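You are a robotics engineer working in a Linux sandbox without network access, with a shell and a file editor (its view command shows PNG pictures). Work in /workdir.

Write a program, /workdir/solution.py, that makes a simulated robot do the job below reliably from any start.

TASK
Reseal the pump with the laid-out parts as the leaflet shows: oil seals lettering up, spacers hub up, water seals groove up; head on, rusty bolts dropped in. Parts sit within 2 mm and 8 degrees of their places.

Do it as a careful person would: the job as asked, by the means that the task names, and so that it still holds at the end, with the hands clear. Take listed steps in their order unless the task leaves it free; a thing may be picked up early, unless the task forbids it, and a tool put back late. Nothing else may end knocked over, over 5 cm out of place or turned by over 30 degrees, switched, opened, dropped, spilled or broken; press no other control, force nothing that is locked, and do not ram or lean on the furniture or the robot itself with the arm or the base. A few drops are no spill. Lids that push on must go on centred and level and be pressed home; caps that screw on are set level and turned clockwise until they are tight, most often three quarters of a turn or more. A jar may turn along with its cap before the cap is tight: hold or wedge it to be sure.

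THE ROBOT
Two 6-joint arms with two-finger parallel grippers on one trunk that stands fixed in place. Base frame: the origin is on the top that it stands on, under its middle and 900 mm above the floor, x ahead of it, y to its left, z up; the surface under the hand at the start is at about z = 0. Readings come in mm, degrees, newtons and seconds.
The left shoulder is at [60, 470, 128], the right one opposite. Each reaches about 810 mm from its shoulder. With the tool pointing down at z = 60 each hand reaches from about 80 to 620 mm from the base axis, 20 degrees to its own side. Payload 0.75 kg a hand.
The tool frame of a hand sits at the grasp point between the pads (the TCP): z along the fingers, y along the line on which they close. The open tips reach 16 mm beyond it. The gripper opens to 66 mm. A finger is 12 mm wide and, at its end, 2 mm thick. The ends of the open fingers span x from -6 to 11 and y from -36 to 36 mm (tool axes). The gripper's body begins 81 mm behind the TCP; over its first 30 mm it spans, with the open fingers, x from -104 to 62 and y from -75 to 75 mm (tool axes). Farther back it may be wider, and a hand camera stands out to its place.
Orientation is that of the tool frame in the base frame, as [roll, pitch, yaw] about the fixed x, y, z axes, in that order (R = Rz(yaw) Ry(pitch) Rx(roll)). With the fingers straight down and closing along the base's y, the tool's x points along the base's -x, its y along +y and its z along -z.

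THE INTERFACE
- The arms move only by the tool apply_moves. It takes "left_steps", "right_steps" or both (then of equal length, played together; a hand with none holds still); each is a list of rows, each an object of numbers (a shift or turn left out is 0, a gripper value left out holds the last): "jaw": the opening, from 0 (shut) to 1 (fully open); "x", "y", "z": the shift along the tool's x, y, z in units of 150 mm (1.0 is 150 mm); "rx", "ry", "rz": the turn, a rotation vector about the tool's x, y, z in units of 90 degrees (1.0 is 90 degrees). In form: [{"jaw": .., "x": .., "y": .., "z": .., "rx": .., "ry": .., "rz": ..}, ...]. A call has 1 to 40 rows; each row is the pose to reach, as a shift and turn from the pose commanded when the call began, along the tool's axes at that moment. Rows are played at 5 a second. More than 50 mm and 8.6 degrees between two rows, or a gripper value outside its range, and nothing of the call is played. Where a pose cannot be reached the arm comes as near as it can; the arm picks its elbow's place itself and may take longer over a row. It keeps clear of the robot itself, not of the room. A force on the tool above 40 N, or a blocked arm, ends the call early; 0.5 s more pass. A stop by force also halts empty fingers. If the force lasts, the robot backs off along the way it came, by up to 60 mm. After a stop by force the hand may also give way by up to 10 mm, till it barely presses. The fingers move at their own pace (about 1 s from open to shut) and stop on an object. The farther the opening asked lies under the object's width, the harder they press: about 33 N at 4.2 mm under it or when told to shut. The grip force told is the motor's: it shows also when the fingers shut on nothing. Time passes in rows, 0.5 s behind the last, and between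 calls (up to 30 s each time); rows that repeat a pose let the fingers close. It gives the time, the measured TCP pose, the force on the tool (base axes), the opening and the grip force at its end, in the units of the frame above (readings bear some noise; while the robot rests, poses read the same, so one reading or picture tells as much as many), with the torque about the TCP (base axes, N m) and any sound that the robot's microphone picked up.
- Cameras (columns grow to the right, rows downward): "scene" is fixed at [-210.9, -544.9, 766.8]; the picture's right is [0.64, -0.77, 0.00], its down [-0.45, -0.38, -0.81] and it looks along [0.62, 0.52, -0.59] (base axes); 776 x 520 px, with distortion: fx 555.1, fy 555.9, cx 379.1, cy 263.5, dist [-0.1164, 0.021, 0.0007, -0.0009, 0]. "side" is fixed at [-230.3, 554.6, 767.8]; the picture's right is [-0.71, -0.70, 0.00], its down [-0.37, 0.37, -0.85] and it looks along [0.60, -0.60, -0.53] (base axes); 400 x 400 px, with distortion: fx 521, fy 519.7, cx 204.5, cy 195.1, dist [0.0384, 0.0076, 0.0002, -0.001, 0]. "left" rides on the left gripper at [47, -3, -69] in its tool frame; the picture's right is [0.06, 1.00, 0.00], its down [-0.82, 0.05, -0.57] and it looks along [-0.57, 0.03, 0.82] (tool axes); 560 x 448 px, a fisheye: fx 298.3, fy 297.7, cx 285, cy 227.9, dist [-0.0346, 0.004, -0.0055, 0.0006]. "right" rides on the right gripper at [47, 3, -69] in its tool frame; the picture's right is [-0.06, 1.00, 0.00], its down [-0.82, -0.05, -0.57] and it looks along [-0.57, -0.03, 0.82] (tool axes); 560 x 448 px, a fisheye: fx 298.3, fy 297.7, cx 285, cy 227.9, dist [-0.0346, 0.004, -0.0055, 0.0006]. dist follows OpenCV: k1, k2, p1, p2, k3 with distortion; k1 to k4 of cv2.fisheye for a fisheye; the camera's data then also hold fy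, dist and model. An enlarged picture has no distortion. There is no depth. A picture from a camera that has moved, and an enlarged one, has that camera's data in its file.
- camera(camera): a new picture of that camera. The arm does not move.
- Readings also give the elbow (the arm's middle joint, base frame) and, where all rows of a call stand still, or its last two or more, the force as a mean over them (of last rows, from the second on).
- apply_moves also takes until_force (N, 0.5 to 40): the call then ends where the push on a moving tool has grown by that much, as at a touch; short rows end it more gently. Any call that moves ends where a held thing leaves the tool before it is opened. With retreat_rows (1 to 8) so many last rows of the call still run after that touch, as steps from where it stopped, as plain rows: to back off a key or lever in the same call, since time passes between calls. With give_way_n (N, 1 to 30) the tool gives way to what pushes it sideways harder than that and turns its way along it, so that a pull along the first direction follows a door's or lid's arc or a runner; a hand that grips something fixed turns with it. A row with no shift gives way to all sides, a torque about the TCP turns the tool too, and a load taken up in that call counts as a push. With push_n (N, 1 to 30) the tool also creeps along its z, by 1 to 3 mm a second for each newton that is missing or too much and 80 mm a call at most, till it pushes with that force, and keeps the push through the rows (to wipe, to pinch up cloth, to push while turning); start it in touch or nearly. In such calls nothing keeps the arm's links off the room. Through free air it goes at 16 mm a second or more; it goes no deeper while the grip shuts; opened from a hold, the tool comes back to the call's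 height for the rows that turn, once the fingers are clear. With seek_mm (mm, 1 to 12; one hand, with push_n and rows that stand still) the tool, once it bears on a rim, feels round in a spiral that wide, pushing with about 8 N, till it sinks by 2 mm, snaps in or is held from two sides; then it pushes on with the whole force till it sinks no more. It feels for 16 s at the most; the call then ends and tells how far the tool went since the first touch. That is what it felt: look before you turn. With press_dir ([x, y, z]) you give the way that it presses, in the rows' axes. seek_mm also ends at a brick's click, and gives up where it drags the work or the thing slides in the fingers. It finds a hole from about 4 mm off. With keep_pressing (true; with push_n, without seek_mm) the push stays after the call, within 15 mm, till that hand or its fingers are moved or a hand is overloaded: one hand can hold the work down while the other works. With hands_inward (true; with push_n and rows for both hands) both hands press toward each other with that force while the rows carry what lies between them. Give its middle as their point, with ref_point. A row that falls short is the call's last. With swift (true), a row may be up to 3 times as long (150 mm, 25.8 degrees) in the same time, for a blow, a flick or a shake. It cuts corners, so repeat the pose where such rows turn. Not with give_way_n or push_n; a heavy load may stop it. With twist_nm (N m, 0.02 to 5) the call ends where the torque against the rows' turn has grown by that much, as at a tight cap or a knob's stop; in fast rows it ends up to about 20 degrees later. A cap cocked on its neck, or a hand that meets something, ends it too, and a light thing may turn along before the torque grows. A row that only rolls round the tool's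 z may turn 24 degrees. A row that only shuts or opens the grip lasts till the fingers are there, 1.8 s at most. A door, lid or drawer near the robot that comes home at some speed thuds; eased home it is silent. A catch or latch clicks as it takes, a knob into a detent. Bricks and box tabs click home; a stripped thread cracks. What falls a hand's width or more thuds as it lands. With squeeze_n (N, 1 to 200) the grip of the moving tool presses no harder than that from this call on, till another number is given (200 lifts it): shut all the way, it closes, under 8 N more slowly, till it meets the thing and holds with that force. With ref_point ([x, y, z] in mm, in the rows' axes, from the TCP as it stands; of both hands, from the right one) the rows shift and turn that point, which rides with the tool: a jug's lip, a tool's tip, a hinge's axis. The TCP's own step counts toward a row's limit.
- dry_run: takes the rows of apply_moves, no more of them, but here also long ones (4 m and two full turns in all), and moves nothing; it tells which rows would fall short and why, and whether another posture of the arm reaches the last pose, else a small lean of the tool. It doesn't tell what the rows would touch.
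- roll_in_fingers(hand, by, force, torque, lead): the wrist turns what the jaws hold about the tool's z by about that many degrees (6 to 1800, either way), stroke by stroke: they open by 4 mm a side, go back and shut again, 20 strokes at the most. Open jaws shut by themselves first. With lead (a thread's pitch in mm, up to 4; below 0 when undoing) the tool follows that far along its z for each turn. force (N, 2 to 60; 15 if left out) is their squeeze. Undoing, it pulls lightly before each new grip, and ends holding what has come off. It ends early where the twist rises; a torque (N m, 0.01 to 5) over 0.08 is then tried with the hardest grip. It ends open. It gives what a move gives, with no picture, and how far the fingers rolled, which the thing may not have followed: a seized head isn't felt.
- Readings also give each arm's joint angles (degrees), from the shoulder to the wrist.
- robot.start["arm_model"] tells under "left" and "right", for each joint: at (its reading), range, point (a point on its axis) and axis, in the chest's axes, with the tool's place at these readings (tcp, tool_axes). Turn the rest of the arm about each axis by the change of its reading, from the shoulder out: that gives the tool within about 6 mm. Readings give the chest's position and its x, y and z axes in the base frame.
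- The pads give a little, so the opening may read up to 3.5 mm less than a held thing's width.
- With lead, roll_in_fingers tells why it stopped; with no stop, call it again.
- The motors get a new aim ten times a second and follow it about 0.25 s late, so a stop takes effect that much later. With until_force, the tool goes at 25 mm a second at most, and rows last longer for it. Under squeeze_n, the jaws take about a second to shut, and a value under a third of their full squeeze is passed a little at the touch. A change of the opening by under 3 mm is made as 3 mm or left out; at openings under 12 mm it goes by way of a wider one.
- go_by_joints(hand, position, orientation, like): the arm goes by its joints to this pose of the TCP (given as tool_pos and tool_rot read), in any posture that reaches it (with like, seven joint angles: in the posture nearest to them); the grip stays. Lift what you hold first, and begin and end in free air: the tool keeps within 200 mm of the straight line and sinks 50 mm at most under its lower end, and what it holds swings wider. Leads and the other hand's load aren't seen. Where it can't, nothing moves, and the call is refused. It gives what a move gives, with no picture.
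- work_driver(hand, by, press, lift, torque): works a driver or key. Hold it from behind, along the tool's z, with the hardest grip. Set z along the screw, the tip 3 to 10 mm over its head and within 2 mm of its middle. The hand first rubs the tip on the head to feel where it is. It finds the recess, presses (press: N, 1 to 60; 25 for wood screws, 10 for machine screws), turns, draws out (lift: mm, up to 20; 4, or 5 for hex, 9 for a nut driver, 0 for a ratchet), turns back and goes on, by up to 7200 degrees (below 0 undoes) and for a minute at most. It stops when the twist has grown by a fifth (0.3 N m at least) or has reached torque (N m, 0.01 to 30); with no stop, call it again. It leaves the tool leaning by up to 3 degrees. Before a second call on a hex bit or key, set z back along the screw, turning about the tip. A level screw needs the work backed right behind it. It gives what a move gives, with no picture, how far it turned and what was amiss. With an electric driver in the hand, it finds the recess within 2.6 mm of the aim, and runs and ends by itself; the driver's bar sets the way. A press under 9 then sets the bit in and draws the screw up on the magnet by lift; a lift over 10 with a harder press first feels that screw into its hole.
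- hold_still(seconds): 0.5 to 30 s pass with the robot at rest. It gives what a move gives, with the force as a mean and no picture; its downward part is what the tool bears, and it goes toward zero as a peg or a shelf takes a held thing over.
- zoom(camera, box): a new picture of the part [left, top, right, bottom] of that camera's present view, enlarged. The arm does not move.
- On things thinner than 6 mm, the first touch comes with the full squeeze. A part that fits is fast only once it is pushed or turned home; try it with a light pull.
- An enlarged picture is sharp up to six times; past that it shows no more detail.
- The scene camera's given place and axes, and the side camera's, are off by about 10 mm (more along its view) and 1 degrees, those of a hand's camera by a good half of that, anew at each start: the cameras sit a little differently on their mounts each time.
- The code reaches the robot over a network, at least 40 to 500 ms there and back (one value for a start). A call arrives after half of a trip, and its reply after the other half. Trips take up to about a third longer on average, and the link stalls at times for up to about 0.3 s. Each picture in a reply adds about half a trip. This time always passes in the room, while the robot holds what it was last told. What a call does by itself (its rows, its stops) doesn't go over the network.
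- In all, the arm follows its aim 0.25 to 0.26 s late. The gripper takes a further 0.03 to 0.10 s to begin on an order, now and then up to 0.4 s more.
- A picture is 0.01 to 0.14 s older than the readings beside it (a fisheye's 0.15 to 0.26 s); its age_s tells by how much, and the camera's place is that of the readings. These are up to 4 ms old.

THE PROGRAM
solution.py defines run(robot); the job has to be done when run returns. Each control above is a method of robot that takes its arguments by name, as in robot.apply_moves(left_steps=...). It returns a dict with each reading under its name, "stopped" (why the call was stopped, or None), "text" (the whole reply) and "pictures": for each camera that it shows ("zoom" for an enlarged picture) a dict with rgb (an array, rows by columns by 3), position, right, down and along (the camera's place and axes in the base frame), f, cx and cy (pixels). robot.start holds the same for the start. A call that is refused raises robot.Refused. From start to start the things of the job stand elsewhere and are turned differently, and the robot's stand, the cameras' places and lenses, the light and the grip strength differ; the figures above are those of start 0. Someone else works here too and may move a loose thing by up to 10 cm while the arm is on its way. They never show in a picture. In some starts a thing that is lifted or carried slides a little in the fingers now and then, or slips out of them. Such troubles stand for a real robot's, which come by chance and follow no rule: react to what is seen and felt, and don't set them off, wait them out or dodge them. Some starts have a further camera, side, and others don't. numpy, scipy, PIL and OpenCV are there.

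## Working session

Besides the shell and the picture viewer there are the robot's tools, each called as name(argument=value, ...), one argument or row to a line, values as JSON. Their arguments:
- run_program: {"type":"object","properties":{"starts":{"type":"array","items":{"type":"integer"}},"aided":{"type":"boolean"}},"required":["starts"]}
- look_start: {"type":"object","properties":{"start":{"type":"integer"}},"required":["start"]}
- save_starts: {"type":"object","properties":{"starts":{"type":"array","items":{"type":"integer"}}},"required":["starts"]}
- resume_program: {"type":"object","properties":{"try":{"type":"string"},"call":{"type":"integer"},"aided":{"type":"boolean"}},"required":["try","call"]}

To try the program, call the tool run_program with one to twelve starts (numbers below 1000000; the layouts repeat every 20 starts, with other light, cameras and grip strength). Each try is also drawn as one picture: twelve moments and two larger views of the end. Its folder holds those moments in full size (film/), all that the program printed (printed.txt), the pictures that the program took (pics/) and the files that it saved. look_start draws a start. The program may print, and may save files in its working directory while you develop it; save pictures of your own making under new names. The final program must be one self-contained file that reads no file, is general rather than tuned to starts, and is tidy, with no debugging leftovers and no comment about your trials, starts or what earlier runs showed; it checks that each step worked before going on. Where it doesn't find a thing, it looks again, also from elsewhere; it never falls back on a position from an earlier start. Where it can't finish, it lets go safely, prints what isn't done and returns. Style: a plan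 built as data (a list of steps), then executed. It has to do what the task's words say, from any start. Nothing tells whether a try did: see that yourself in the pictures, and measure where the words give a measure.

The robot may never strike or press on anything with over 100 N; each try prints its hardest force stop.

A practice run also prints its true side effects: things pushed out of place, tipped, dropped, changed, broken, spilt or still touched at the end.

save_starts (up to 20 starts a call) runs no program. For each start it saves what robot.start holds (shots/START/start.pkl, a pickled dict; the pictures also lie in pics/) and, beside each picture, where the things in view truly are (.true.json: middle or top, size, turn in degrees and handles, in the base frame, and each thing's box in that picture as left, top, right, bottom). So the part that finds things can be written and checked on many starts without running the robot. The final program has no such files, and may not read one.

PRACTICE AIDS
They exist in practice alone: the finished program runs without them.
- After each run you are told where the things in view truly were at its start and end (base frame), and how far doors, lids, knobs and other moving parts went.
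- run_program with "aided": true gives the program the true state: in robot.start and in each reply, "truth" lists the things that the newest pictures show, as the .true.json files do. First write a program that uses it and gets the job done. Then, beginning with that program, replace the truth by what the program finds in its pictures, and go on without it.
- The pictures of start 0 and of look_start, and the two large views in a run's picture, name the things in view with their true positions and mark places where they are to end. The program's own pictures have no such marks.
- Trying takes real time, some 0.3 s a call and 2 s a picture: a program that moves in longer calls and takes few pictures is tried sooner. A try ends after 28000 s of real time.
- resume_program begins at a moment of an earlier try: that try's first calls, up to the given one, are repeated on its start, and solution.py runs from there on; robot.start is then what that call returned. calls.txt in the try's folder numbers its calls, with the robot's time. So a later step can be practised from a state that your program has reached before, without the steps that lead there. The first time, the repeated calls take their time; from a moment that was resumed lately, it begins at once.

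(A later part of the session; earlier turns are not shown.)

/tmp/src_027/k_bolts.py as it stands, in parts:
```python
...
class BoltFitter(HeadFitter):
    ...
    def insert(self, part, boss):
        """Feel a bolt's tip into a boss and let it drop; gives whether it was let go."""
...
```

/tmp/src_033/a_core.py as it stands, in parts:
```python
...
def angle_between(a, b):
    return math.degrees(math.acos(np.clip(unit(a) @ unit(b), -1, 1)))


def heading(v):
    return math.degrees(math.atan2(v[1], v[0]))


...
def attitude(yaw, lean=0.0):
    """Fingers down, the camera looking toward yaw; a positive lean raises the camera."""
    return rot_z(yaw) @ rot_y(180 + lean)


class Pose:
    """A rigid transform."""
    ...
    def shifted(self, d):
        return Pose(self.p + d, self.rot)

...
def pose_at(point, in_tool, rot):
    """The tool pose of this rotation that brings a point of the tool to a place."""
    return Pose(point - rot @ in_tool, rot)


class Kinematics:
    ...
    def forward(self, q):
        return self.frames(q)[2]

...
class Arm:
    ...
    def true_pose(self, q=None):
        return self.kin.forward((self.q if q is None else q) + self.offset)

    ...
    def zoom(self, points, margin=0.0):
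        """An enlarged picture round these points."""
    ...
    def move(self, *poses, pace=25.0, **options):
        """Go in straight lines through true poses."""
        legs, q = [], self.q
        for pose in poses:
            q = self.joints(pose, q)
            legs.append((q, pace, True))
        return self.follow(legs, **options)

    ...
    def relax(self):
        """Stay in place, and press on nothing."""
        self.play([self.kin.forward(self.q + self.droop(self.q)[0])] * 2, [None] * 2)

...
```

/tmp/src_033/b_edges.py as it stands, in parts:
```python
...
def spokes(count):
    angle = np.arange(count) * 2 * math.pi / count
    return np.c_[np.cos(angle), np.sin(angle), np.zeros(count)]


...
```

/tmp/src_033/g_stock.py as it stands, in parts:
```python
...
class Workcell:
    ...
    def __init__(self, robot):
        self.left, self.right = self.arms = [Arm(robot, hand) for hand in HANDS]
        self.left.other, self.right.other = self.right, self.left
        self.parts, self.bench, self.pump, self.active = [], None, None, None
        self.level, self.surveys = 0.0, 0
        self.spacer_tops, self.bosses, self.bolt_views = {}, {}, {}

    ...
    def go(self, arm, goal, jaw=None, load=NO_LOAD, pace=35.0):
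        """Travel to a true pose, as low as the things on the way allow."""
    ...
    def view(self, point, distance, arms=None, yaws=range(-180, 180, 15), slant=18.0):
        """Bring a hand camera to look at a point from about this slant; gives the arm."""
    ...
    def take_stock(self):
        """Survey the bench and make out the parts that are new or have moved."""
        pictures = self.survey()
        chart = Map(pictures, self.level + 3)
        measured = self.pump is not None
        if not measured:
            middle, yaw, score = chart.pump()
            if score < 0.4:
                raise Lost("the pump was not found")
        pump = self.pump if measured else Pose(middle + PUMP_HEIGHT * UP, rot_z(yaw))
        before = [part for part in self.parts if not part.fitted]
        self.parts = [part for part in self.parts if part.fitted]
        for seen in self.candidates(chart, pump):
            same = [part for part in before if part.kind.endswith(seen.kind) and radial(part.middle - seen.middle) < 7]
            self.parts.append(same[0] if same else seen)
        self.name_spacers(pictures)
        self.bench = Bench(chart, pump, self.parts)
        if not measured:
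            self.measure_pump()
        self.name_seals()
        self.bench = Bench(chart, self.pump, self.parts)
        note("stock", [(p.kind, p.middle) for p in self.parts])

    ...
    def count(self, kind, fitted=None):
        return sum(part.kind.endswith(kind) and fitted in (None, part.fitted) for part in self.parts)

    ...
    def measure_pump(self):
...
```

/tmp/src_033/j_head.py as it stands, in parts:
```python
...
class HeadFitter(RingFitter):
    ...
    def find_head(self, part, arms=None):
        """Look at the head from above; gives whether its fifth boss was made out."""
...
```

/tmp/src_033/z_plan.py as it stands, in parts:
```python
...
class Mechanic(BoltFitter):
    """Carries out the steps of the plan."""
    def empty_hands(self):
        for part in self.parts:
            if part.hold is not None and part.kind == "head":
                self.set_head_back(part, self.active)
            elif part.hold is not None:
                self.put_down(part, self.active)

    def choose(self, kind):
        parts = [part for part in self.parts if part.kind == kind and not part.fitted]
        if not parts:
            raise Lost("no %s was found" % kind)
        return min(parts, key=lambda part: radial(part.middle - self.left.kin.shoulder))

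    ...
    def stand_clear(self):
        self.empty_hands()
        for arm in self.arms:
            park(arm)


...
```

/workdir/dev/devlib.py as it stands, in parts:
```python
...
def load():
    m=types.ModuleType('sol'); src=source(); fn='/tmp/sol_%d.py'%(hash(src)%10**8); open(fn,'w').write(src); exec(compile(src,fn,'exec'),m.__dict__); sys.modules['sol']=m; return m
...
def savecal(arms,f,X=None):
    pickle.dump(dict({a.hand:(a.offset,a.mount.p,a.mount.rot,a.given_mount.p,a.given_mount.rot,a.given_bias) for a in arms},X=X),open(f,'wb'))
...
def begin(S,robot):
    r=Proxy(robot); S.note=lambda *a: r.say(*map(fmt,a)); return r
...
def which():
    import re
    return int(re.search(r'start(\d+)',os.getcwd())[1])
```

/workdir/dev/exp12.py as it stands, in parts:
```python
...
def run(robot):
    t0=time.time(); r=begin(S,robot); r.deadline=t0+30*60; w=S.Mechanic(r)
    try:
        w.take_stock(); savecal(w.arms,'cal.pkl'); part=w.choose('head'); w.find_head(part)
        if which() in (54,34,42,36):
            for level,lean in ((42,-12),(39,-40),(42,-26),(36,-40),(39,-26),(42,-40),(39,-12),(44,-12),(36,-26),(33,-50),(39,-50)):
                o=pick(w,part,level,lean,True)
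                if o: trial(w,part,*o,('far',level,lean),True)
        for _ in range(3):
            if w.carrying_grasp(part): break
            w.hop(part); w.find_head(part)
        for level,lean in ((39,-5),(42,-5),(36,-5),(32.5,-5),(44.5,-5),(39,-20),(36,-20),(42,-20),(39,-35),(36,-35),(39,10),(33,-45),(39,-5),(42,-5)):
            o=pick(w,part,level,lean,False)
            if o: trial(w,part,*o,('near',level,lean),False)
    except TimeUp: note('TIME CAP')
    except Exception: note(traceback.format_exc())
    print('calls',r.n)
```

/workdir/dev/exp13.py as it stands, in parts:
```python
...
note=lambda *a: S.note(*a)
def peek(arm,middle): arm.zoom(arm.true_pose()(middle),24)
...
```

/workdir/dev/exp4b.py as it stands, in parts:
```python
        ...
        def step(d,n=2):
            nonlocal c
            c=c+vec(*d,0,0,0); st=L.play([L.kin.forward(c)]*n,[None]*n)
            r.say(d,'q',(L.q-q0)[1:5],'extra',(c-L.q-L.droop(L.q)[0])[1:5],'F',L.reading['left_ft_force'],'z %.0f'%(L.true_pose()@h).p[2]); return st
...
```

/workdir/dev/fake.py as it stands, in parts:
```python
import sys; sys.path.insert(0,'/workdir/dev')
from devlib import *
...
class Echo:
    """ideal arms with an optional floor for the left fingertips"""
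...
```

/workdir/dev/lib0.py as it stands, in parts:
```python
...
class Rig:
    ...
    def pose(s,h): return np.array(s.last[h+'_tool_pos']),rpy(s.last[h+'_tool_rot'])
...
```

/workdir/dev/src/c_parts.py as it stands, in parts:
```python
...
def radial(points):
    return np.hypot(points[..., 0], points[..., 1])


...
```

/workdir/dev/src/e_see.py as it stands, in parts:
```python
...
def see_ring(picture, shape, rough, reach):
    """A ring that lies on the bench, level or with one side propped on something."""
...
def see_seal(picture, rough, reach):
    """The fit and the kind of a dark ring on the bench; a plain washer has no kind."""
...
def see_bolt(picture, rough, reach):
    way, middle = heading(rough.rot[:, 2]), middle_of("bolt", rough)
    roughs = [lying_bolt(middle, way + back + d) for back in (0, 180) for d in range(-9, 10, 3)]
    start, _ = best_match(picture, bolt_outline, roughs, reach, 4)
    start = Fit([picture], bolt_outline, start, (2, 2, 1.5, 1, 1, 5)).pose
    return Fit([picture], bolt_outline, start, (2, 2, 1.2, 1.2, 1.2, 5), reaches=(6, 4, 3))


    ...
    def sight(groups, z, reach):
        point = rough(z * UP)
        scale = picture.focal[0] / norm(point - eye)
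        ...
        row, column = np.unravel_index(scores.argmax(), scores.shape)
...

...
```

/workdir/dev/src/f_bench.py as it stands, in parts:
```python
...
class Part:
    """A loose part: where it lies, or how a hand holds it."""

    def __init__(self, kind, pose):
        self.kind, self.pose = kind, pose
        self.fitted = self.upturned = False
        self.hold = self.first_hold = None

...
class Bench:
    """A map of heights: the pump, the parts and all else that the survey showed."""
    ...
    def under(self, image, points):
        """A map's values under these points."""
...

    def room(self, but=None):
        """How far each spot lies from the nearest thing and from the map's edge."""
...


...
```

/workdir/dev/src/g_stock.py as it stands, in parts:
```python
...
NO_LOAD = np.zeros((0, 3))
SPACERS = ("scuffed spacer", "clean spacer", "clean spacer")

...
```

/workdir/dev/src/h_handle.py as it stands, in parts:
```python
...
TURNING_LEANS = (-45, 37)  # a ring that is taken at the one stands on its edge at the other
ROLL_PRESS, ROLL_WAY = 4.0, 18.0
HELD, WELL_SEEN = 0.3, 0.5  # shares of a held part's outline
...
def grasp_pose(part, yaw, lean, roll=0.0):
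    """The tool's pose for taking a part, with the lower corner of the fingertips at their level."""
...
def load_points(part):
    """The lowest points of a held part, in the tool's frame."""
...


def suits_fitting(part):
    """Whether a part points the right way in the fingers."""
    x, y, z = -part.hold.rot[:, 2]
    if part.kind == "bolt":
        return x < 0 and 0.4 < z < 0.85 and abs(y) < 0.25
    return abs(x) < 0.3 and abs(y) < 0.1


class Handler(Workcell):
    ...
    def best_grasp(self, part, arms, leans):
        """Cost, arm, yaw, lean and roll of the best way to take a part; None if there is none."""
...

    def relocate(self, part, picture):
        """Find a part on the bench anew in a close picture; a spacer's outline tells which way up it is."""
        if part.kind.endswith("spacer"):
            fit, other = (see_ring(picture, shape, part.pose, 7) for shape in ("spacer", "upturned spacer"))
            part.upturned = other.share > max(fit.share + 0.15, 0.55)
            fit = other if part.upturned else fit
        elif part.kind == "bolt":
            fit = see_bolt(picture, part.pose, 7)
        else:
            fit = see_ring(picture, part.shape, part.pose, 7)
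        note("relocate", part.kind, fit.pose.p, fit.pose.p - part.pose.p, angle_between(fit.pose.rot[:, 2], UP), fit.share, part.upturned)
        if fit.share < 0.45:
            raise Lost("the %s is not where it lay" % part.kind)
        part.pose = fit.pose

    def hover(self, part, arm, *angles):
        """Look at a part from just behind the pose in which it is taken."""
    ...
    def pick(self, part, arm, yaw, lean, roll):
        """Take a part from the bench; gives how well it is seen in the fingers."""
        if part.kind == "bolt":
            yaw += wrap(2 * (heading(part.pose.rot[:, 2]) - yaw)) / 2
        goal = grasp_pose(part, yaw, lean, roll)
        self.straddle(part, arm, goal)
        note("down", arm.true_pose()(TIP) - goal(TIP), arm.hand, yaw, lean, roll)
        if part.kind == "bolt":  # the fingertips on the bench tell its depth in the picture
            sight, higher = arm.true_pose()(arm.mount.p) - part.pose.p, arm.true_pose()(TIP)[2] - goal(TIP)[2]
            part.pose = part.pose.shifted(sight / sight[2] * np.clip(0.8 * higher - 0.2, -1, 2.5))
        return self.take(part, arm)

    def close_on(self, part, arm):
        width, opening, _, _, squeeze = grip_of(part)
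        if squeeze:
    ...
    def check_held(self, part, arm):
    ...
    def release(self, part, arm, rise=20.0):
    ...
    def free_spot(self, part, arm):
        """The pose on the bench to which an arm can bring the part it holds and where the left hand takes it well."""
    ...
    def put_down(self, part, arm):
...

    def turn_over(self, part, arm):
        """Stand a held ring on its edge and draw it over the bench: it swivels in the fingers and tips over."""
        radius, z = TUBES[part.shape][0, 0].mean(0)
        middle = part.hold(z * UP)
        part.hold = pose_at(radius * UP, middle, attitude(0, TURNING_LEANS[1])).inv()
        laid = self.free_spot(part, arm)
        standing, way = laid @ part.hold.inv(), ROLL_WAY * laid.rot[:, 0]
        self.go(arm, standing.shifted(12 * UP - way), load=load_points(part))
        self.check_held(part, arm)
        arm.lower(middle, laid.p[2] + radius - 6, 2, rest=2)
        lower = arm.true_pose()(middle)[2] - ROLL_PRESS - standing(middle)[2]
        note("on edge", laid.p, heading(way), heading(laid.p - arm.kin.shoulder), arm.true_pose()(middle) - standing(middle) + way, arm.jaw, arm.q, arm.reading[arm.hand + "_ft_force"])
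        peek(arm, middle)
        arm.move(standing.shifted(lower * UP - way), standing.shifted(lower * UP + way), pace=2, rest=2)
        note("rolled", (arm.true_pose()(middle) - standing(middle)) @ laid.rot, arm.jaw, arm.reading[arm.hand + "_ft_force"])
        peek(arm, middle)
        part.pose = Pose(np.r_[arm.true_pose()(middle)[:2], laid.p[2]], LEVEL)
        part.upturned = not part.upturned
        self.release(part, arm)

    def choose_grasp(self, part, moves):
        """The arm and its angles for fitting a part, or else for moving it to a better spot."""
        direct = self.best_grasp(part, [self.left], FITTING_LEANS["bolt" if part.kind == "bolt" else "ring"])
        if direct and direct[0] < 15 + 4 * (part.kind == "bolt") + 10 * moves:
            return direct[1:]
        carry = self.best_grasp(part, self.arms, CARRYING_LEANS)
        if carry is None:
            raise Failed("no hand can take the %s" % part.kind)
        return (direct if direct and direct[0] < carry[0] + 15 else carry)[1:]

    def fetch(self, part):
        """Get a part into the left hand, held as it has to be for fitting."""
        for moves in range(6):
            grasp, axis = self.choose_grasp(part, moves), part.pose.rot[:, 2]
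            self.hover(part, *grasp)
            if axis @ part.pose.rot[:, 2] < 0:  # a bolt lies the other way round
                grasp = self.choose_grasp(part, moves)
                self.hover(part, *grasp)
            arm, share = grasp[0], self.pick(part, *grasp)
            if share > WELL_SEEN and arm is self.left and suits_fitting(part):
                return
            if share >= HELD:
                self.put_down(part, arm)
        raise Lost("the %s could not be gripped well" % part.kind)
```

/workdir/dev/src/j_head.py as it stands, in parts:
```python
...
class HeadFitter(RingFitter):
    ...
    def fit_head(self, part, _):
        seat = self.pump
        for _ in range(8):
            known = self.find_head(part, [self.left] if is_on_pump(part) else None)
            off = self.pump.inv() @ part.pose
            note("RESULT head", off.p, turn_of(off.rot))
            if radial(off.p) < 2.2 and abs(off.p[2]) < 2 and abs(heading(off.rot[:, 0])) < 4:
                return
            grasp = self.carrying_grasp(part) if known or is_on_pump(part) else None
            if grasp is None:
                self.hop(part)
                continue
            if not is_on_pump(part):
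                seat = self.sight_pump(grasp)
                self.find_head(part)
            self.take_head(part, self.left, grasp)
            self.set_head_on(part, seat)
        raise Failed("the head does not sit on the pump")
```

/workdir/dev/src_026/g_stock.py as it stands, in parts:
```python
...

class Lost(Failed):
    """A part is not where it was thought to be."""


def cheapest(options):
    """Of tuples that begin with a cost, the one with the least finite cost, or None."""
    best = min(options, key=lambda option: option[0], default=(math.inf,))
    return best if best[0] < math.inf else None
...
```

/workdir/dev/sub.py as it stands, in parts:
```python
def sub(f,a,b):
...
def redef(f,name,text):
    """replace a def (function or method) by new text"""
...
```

View /tmp/m.png

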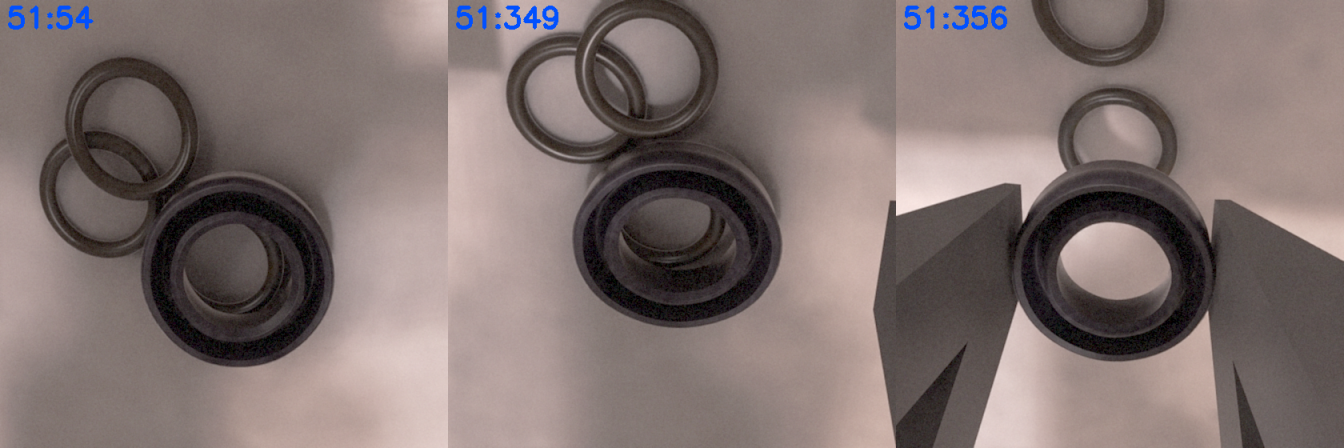

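```bash
cd /workdir; rm -rf /tmp/src_034; cp -r dev/src /tmp/src_034; python - <<'E'
import sys; sys.path.insert(0,'dev')
from sub import *
sub('a_core','''class Lost(Failed):
    """A thing is not where it was thought to be; a new look round may help."""
''','''class Lost(Failed):
    """A thing is not where it was thought to be; a new look round may help."""


class Blocked(Failed):
    """Something stands in the way of both hands."""
''')
sub('f_bench','''    def __init__(self, kind, pose):
        self.kind, self.pose = kind, pose
        self.fitted = self.upturned = False
''','''    def __init__(self, kind, pose, upturned=False):
        self.kind, self.pose, self.upturned = kind, pose, upturned
        self.fitted = False
''')
sub('h_handle','ROLL_PRESS, ROLL_WAY = 4.0, 18.0','ROLL_WAY, ROLL_DROP, ROLL_SQUEEZE = 22.0, 11.0, 3')
sub('h_handle','''    return abs(x) < 0.3 and abs(y) < 0.1
''','''    return abs(x) < 0.3 and abs(y) < 0.1 and not part.upturned
''')
sub('h_handle','def relocate(self, part, picture):','def relocate(self, part, picture, reach=7):')
sub('h_handle','see_ring(picture, shape, part.pose, 7) for','see_ring(picture, shape, part.pose, reach) for')
sub('h_handle','see_bolt(picture, part.pose, 7)','see_bolt(picture, part.pose, reach)')
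sub('h_handle','see_ring(picture, part.shape, part.pose, 7)','see_ring(picture, part.shape, part.pose, reach)')
sub('h_handle','''            part.pose = part.pose.shifted(sight / sight[2] * np.clip(0.8 * higher - 0.2, -1, 2.5))
''','''            part.pose = part.pose.shifted(sight / sight[2] * np.clip(0.8 * higher - 0.2, -1, 2.5))
        elif self.bench.under(self.bench.room(part), part.pose.p) < 24:
            note("relaxed")
            arm.relax()  # a finger that pressed on a small thing would flick it away as it closes
''')
redef('h_handle','turn_over','''
    def turn_over(self, part, arm):
        """Run a held ring edge first down onto the bench in a light grip: it swivels and tips over."""
        radius, z = TUBES[part.shape][0, 0].mean(0)
        middle = part.hold(z * UP)
        part.hold = pose_at(radius * UP, middle, attitude(0, TURNING_LEANS[1])).inv()
        laid = self.free_spot(part, arm)
        standing, way = laid @ part.hold.inv(), ROLL_WAY * laid.rot[:, 0]
        self.go(arm, standing.shifted(12 * UP - way), load=load_points(part))
        self.check_held(part, arm)
        note("on edge", laid.p, heading(way), heading(laid.p - arm.kin.shoulder), arm.true_pose()(middle) - standing(middle) + way, arm.jaw, arm.q)
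        arm.move(standing.shifted(3 * UP - way), standing.shifted(way - ROLL_DROP * UP), pace=2, rest=2,
                 squeeze_n=ROLL_SQUEEZE)
        note("rolled", (arm.true_pose()(middle) - standing(middle)) @ laid.rot, arm.jaw, arm.reading[arm.hand + "_ft_force"])
        peek(arm, middle)
        part.pose = Pose(np.r_[arm.true_pose()(middle)[:2], laid.p[2]], LEVEL)
        arm.relax()
        self.release(part, arm)
        picture = self.view(part.middle, 125).zoom(part.middle, 30)
        self.relocate(part, picture, 14)
        if part.kind.endswith("seal"):
            part.upturned = see_seal(picture, part.pose, 3)[1] != part.kind
        note("TURNED", part.kind, part.upturned)
''')
redef('h_handle','choose_grasp','''
    def choose_grasp(self, part, moves):
        """The arm and its angles for fitting a part or turning it over, or else for moving it to a better spot."""
        if part.upturned:
            direct = self.best_grasp(part, self.arms, TURNING_LEANS[:1])
        else:
            direct = self.best_grasp(part, [self.left], FITTING_LEANS["bolt" if part.kind == "bolt" else "ring"])
        if direct and direct[0] < 15 + 4 * (part.kind == "bolt") + 10 * moves:
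            return direct[1:]
        carry = self.best_grasp(part, self.arms, CARRYING_LEANS)
        if carry is None:
            raise Blocked("no hand can take the %s" % part.kind)
        return (direct if direct and direct[0] < carry[0] + 15 else carry)[1:]
''')
redef('h_handle','fetch','''
    def fetch(self, part):
        """Get a part into the left hand, held as it has to be for fitting."""
        for moves in range(8):
            grasp, axis, upturned = self.choose_grasp(part, moves), part.pose.rot[:, 2], part.upturned
            self.hover(part, *grasp)
            if axis @ part.pose.rot[:, 2] < 0 or part.upturned != upturned:  # it lies the other way round
                grasp = self.choose_grasp(part, moves)
                self.hover(part, *grasp)
            arm, lean, share = grasp[0], grasp[2], self.pick(part, *grasp)
            if share > WELL_SEEN and arm is self.left and suits_fitting(part):
                return
            if share >= HELD and part.upturned and lean == TURNING_LEANS[0]:
                self.turn_over(part, arm)
            elif share >= HELD:
                self.put_down(part, arm)
        raise Lost("the %s could not be gripped well" % part.kind)
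''')
sub('g_stock','''        self.bench = Bench(chart, pump, self.parts)
        if not measured:
            self.measure_pump()
        self.name_seals()
''','''        earlier, self.bench = self.bench, Bench(chart, pump, self.parts)
        if not measured:
            self.measure_pump()
        self.name_seals(earlier)
        self.level_bench()
''')
redef('g_stock','name_seals','''
    def name_seals(self, earlier):
        """Look at the dark rings from close by, the likeliest first, till six seals are known.

        A ring that was not on the earlier map may be a missing seal that has fallen on its face:
        an oil seal then shows a groove, a water seal shows none.
        """
        fallen = {}
        while self.count("seal") > self.count(" seal") and self.count(" seal") < 6:
            nameless = [part for part in self.parts if part.kind == "seal"]
            part = max(nameless[:6 - self.count(" seal")], key=lambda part: part.pose.p[1])
            fit, kind = see_seal(self.view(part.middle, 125).zoom(part.middle, 22), part.pose, 6)
            note("inspect", kind, part.pose.p, fit.pose.p, angle_between(fit.pose.rot[:, 2], UP), fit.share)
            if kind and self.count(kind) < 3:
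                part.kind, part.pose = kind, fit.pose
                continue
            self.parts.remove(part)
            if earlier and fit.share > 0.5 and not earlier.under(earlier.clutter, fit.pose(5 * spokes(8))).any():
                fallen["oil seal" if kind else "water seal"] = fit.pose
        self.parts[:] = [part for part in self.parts if part.kind != "seal"]
        self.parts += [Part(kind, pose, upturned=True) for kind, pose in fallen.items() if self.count(kind) < 3]

    def level_bench(self):
        """The seals, which were seen from close by, tell the level of the bench top."""
        levels = [part.pose.p[2] for part in self.parts if part.kind.endswith("seal") and not part.fitted]
        if len(levels) > 3:
            change = float(np.median(levels)) - self.level
            self.level += change
            for part in self.parts:
                if not part.fitted and not part.kind.endswith("seal"):
                    part.pose = part.pose.shifted(change * UP)
''')
sub('j_head','if radial(off.p) < 2.2 and','if radial(off.p) < 3 and')
redef('z_plan','perform','''
    def recover(self, trouble):
        """Move the head out of the way, or else look round for what is lost."""
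        self.empty_hands()
        if isinstance(trouble, Blocked) and self.count("head", fitted=False):
            self.find_head(self.head)
            self.hop(self.head)
        else:
            self.take_stock()

    def perform(self, step):
        """Do one step; where something is lost or blocked, see to that and start the step anew."""
        trouble = None
        for _ in range(4):
            try:
                if trouble or self.pump is None:
                    self.recover(trouble)
                if step.kind is None:
                    return step.action(self)
                part = self.choose(step.kind)
                step.action(self, part, step.place)
                part.fitted = True
                return
            except (Lost, Blocked) as new:
                note("LOST", new)
                trouble = new
        raise trouble
''')
E
sed -n 95,150p dev/src/g_stock.py
```

```text
        self.surveys += 1
        if self.bench is None:
            calibrate(self.arms, pictures)
        return pictures

    def take_stock(self):
        """Survey the bench and make out the parts that are new or have moved."""
        pictures = self.survey()
        chart = Map(pictures, self.level + 3)
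        measured = self.pump is not None
        if not measured:
            middle, yaw, score = chart.pump()
            if score < 0.4:
                raise Lost("the pump was not found")
        pump = self.pump if measured else Pose(middle + PUMP_HEIGHT * UP, rot_z(yaw))
        before = [part for part in self.parts if not part.fitted]
        self.parts = [part for part in self.parts if part.fitted]
        for seen in self.candidates(chart, pump):
            same = [part for part in before if part.kind.endswith(seen.kind) and radial(part.middle - seen.middle) < 7]
            self.parts.append(same[0] if same else seen)
        self.name_spacers(pictures)
        earlier, self.bench = self.bench, Bench(chart, pump, self.parts)
        if not measured:
            self.measure_pump()
        self.name_seals(earlier)
        self.level_bench()
        self.bench = Bench(chart, self.pump, self.parts)
        note("stock", [(p.kind, p.middle) for p in self.parts])

    def candidates(self, chart, pump):
        """What the map shows of loose parts, clear of the pump and the head."""
        def loose(spot):
            x, y, _ = pump.inv()(spot)
            return (abs(x) > 66 or not -97 < y < 140) and not any((np.abs(head.pose.inv()(spot))[:2] < (32, 68)).all()
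                                                                  for head in heads)

        heads, table = [], self.level * UP
        middle, yaw, score = chart.head()
        if score > 0.45 and not self.count("head", fitted=True):
            heads.append(Part("head", Pose(middle + table, rot_z(yaw))))
        parts = list(heads)
        for kind, found, count in (("seal", chart.seals(), 9), ("spacer", chart.spacers(), 3), ("bolt", chart.bolts(), 5)):
            found = [spot for spot in found if loose(spot[0])]
            for spot in [spot for spot in found if spot[1] > 0.45 * found[0][1]][:count - self.count(kind, fitted=True)]:
                parts.append(Part(kind, resting(kind, spot[0] + table, spot[2] if kind == "bolt" else 0)))
        return parts

    def count(self, kind, fitted=None):
        return sum(part.kind.endswith(kind) and fitted in (None, part.fitted) for part in self.parts)

    def name_spacers(self, pictures):
        """Of the spacers without a name, the dullest is the scuffed one if that is missing."""
        names = list(SPACERS)
        for part in self.parts:
            if part.kind in names:
                names.remove(part.kind)
```

```bash
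cd /workdir; grep -n -E "class Blocked|def recover|def level_bench|ROLL_SQUEEZE|relaxed|< 3 and abs" dev/src/*.py | cut -c1-170
cat > dev/exp13.py <<'E'
import sys; sys.path.insert(0,'/workdir/dev')
from devlib import *
import traceback
S=load()
from sol import *
note=lambda *a: S.note(*a)
def peek(arm,middle): arm.zoom(arm.true_pose()(middle),24)
S.peek=peek
def upset(w,part):
    for _ in range(4):
        g=w.best_grasp(part,w.arms,TURNING_LEANS[:1]); turning=bool(g)
        g=g or w.best_grasp(part,w.arms,CARRYING_LEANS)
        note('GRASP',part.kind,part.upturned,g[0],g[1].hand,g[2:])
        w.hover(part,*g[1:])
        keep=S.GRIPS['spacer']
        if turning and part.shape=='spacer': S.GRIPS['spacer']=Grip(25.9,35,0.2,1,12)
        try:
            share=w.pick(part,*g[1:])
            if share>=HELD and turning: w.turn_over(part,g[1])
            elif share>=HELD: w.put_down(part,g[1])
        finally: S.GRIPS['spacer']=keep
        if part.upturned: return True
def run(robot):
    t0=time.time(); r=begin(S,robot); r.deadline=t0+22*60; w=S.Mechanic(r); k=which()
    S.ROLL_SQUEEZE=(2,3.5,6)[k%3]
    try:
        w.take_stock(); savecal(w.arms,'cal.pkl')
        lost=[]
        for kind in ('clean spacer',('oil seal','water seal')[k%2]):
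            ps=[p for p in w.parts if p.kind==kind]
            part=min(ps,key=lambda p:(w.best_grasp(p,w.arms,TURNING_LEANS[:1]) or (99,))[0])
            try:
                if upset(w,part): lost.append(part)
            except Failed as e: note('FAILED',repr(e)); w.empty_hands()
        for part in lost: part.pose=Pose((170,600,0),LEVEL); part.upturned=False
        w.take_stock()
        note('UPTURNED',[(p.kind,p.pose.p) for p in w.parts if p.upturned])
        for old in lost:
            new=[p for p in w.parts if p.kind==old.kind]
            note('=== RECOVER',old.kind,len(new))
            seen=w.__dict__.get('first')
            part=min(new,key=lambda p:(not p.upturned, radial(p.pose.p-WHERE[old.kind])))
            try:
                w.fetch(part); note('FETCHED',part.kind,part.upturned); w.put_down(part,w.left)
            except Failed as e: note('FAILED',repr(e)); w.empty_hands()
        w.stand_clear()
    except TimeUp: note('TIME CAP')
    except Exception: note(traceback.format_exc())
    print('calls',r.n)
WHERE={}
_upset=upset
def upset(w,part):
    ok=_upset(w,part); WHERE[part.kind]=part.pose.p.copy(); return ok
E
cat > /tmp/dry2.py <<'E'
import sys; sys.path.insert(0,'/workdir/dev')
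from devlib import *
from fake import Echo
S=load(); from sol import *
S.peek=lambda *a:None
class Done(Exception): pass
for i in range(0,20,3):
    w=pickle.load(open('/tmp/w_%d.pkl'%i,'rb'))
    for p in w.parts: p.upturned=False
    for a in w.arms: a.command=a.kin.forward(a.q)
    r=Echo(S,w); r.held=20
    def z(**k): raise Done()
    r.zoom=z
    for a in w.arms: a.robot=r
    w.left.other,w.right.other=w.right,w.left
    S.note=lambda *a: print('[%d]'%r.n,*map(fmt,a))
    part=min([p for p in w.parts if p.kind=='clean spacer'],key=lambda p:(w.best_grasp(p,w.arms,[-45]) or (99,))[0])
    part.upturned=True
    g=w.choose_grasp(part,0); arm=g[0]; print(g[0].hand,g[1:], w.bench.under(w.bench.room(part),part.pose.p)); pose=grasp_pose(part,*g[1:]); w.go(arm,pose.shifted(20*UP),0); part.hold=pose.inv()@part.pose
    t=time.time()
    try: w.turn_over(part,arm)
    except Done: print(i,arm.hand,'%.1f s'%(time.time()-t))
E
python /tmp/dry2.py
```

```text
dev/src/a_core.py:24:class Blocked(Failed):
dev/src/g_stock.py:178:    def level_bench(self):
dev/src/h_handle.py:12:ROLL_WAY, ROLL_DROP, ROLL_SQUEEZE = 22.0, 11.0, 3
dev/src/h_handle.py:111:            note("relaxed")
dev/src/h_handle.py:217:                 squeeze_n=ROLL_SQUEEZE)
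dev/src/j_head.py:270:            if radial(off.p) < 3 and abs(off.p[2]) < 2 and abs(heading(off.rot[:, 0])) < 4:
dev/src/z_plan.py:19:    def recover(self, trouble):
right (70, -45, 0) 44.01136216933077
[4] on edge [394.  60.   0.] -90.00 57.77 [-3.22 -1.49 -0.16] 20 [ 50.77  46.01  65.32  35.3   44.32 123.11]
[5] rolled [22.55  1.56 -3.67] 20 [6.10 8.00 -4.60]
0 right 0.3 s
right (80, -45, 0) 39.81205847478876
[3] on edge [274. 120.   0.] -150.00 70.07 [-1.98 -2.28 -0.21] 20 [  79.06   49.01   59.47  -38.86   48.83 -111.77]
[4] rolled [22.63 -1.56 -3.44] 20 [-10.50 -6.40 -0.60]
3 right 0.3 s
left (-120, -45, 0) 67.4166151627327
[3] on edge [166. -48.   0.] 30.00 -78.44 [-2.6   2.44  2.47] 20 [66.43 40.04 77.42 39.69 66.77 76.4 ]
[4] rolled [ 23.52   4.46 -20.55] 20 [5.70 -1.10 3.90]
6 left 0.3 s
left (-110, -45, 0) 49.9799959983992
[3] on edge [178. -48.   0.] 30.00 -77.17 [-2.67  2.35  2.39] 20 [64.54 41.02 75.62 42.15 68.3  72.79]
[4] rolled [ 23.46   4.47 -20.66] 20 [4.40 -2.00 1.90]
9 left 0.3 s
right (90, -45, 0) 50.24937810560445
[3] on edge [190. -48.   0.] 0.00 72.86 [-2.83 -2.2   4.46] 20 [62.56 37.38 83.31 27.19 81.88 47.92]
[4] rolled [ 23.02  -1.09 -16.43] 20 [6.80 10.90 -2.90]
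12 right 0.4 s
left (-110, -45, 0) 40.24922359499622
[3] on edge [178. -48.   0.] 30.00 -77.16 [-2.67  2.36  2.39] 20 [65.92 41.17 75.42 39.88 66.45 76.4 ]
[4] rolled [ 23.46   4.48 -20.66] 20 [4.40 -0.50 2.50]
15 left 0.3 s
left (-110, -45, 0) 63.28506932918696
[2] on edge [178. -36.   0.] 30.00 -76.88 [-2.66  2.37  2.68] 20 [65.65 39.35 79.01 40.7  64.   76.41]
[3] rolled [ 23.37   4.52 -20.35] 20 [6.50 -1.60 3.90]
18 left 0.3 s
```

```bash
cd /workdir; cp dev/exp13.py solution.py; python -c "import ast;ast.parse(open('solution.py').read())"
```

```text
(no output)
```

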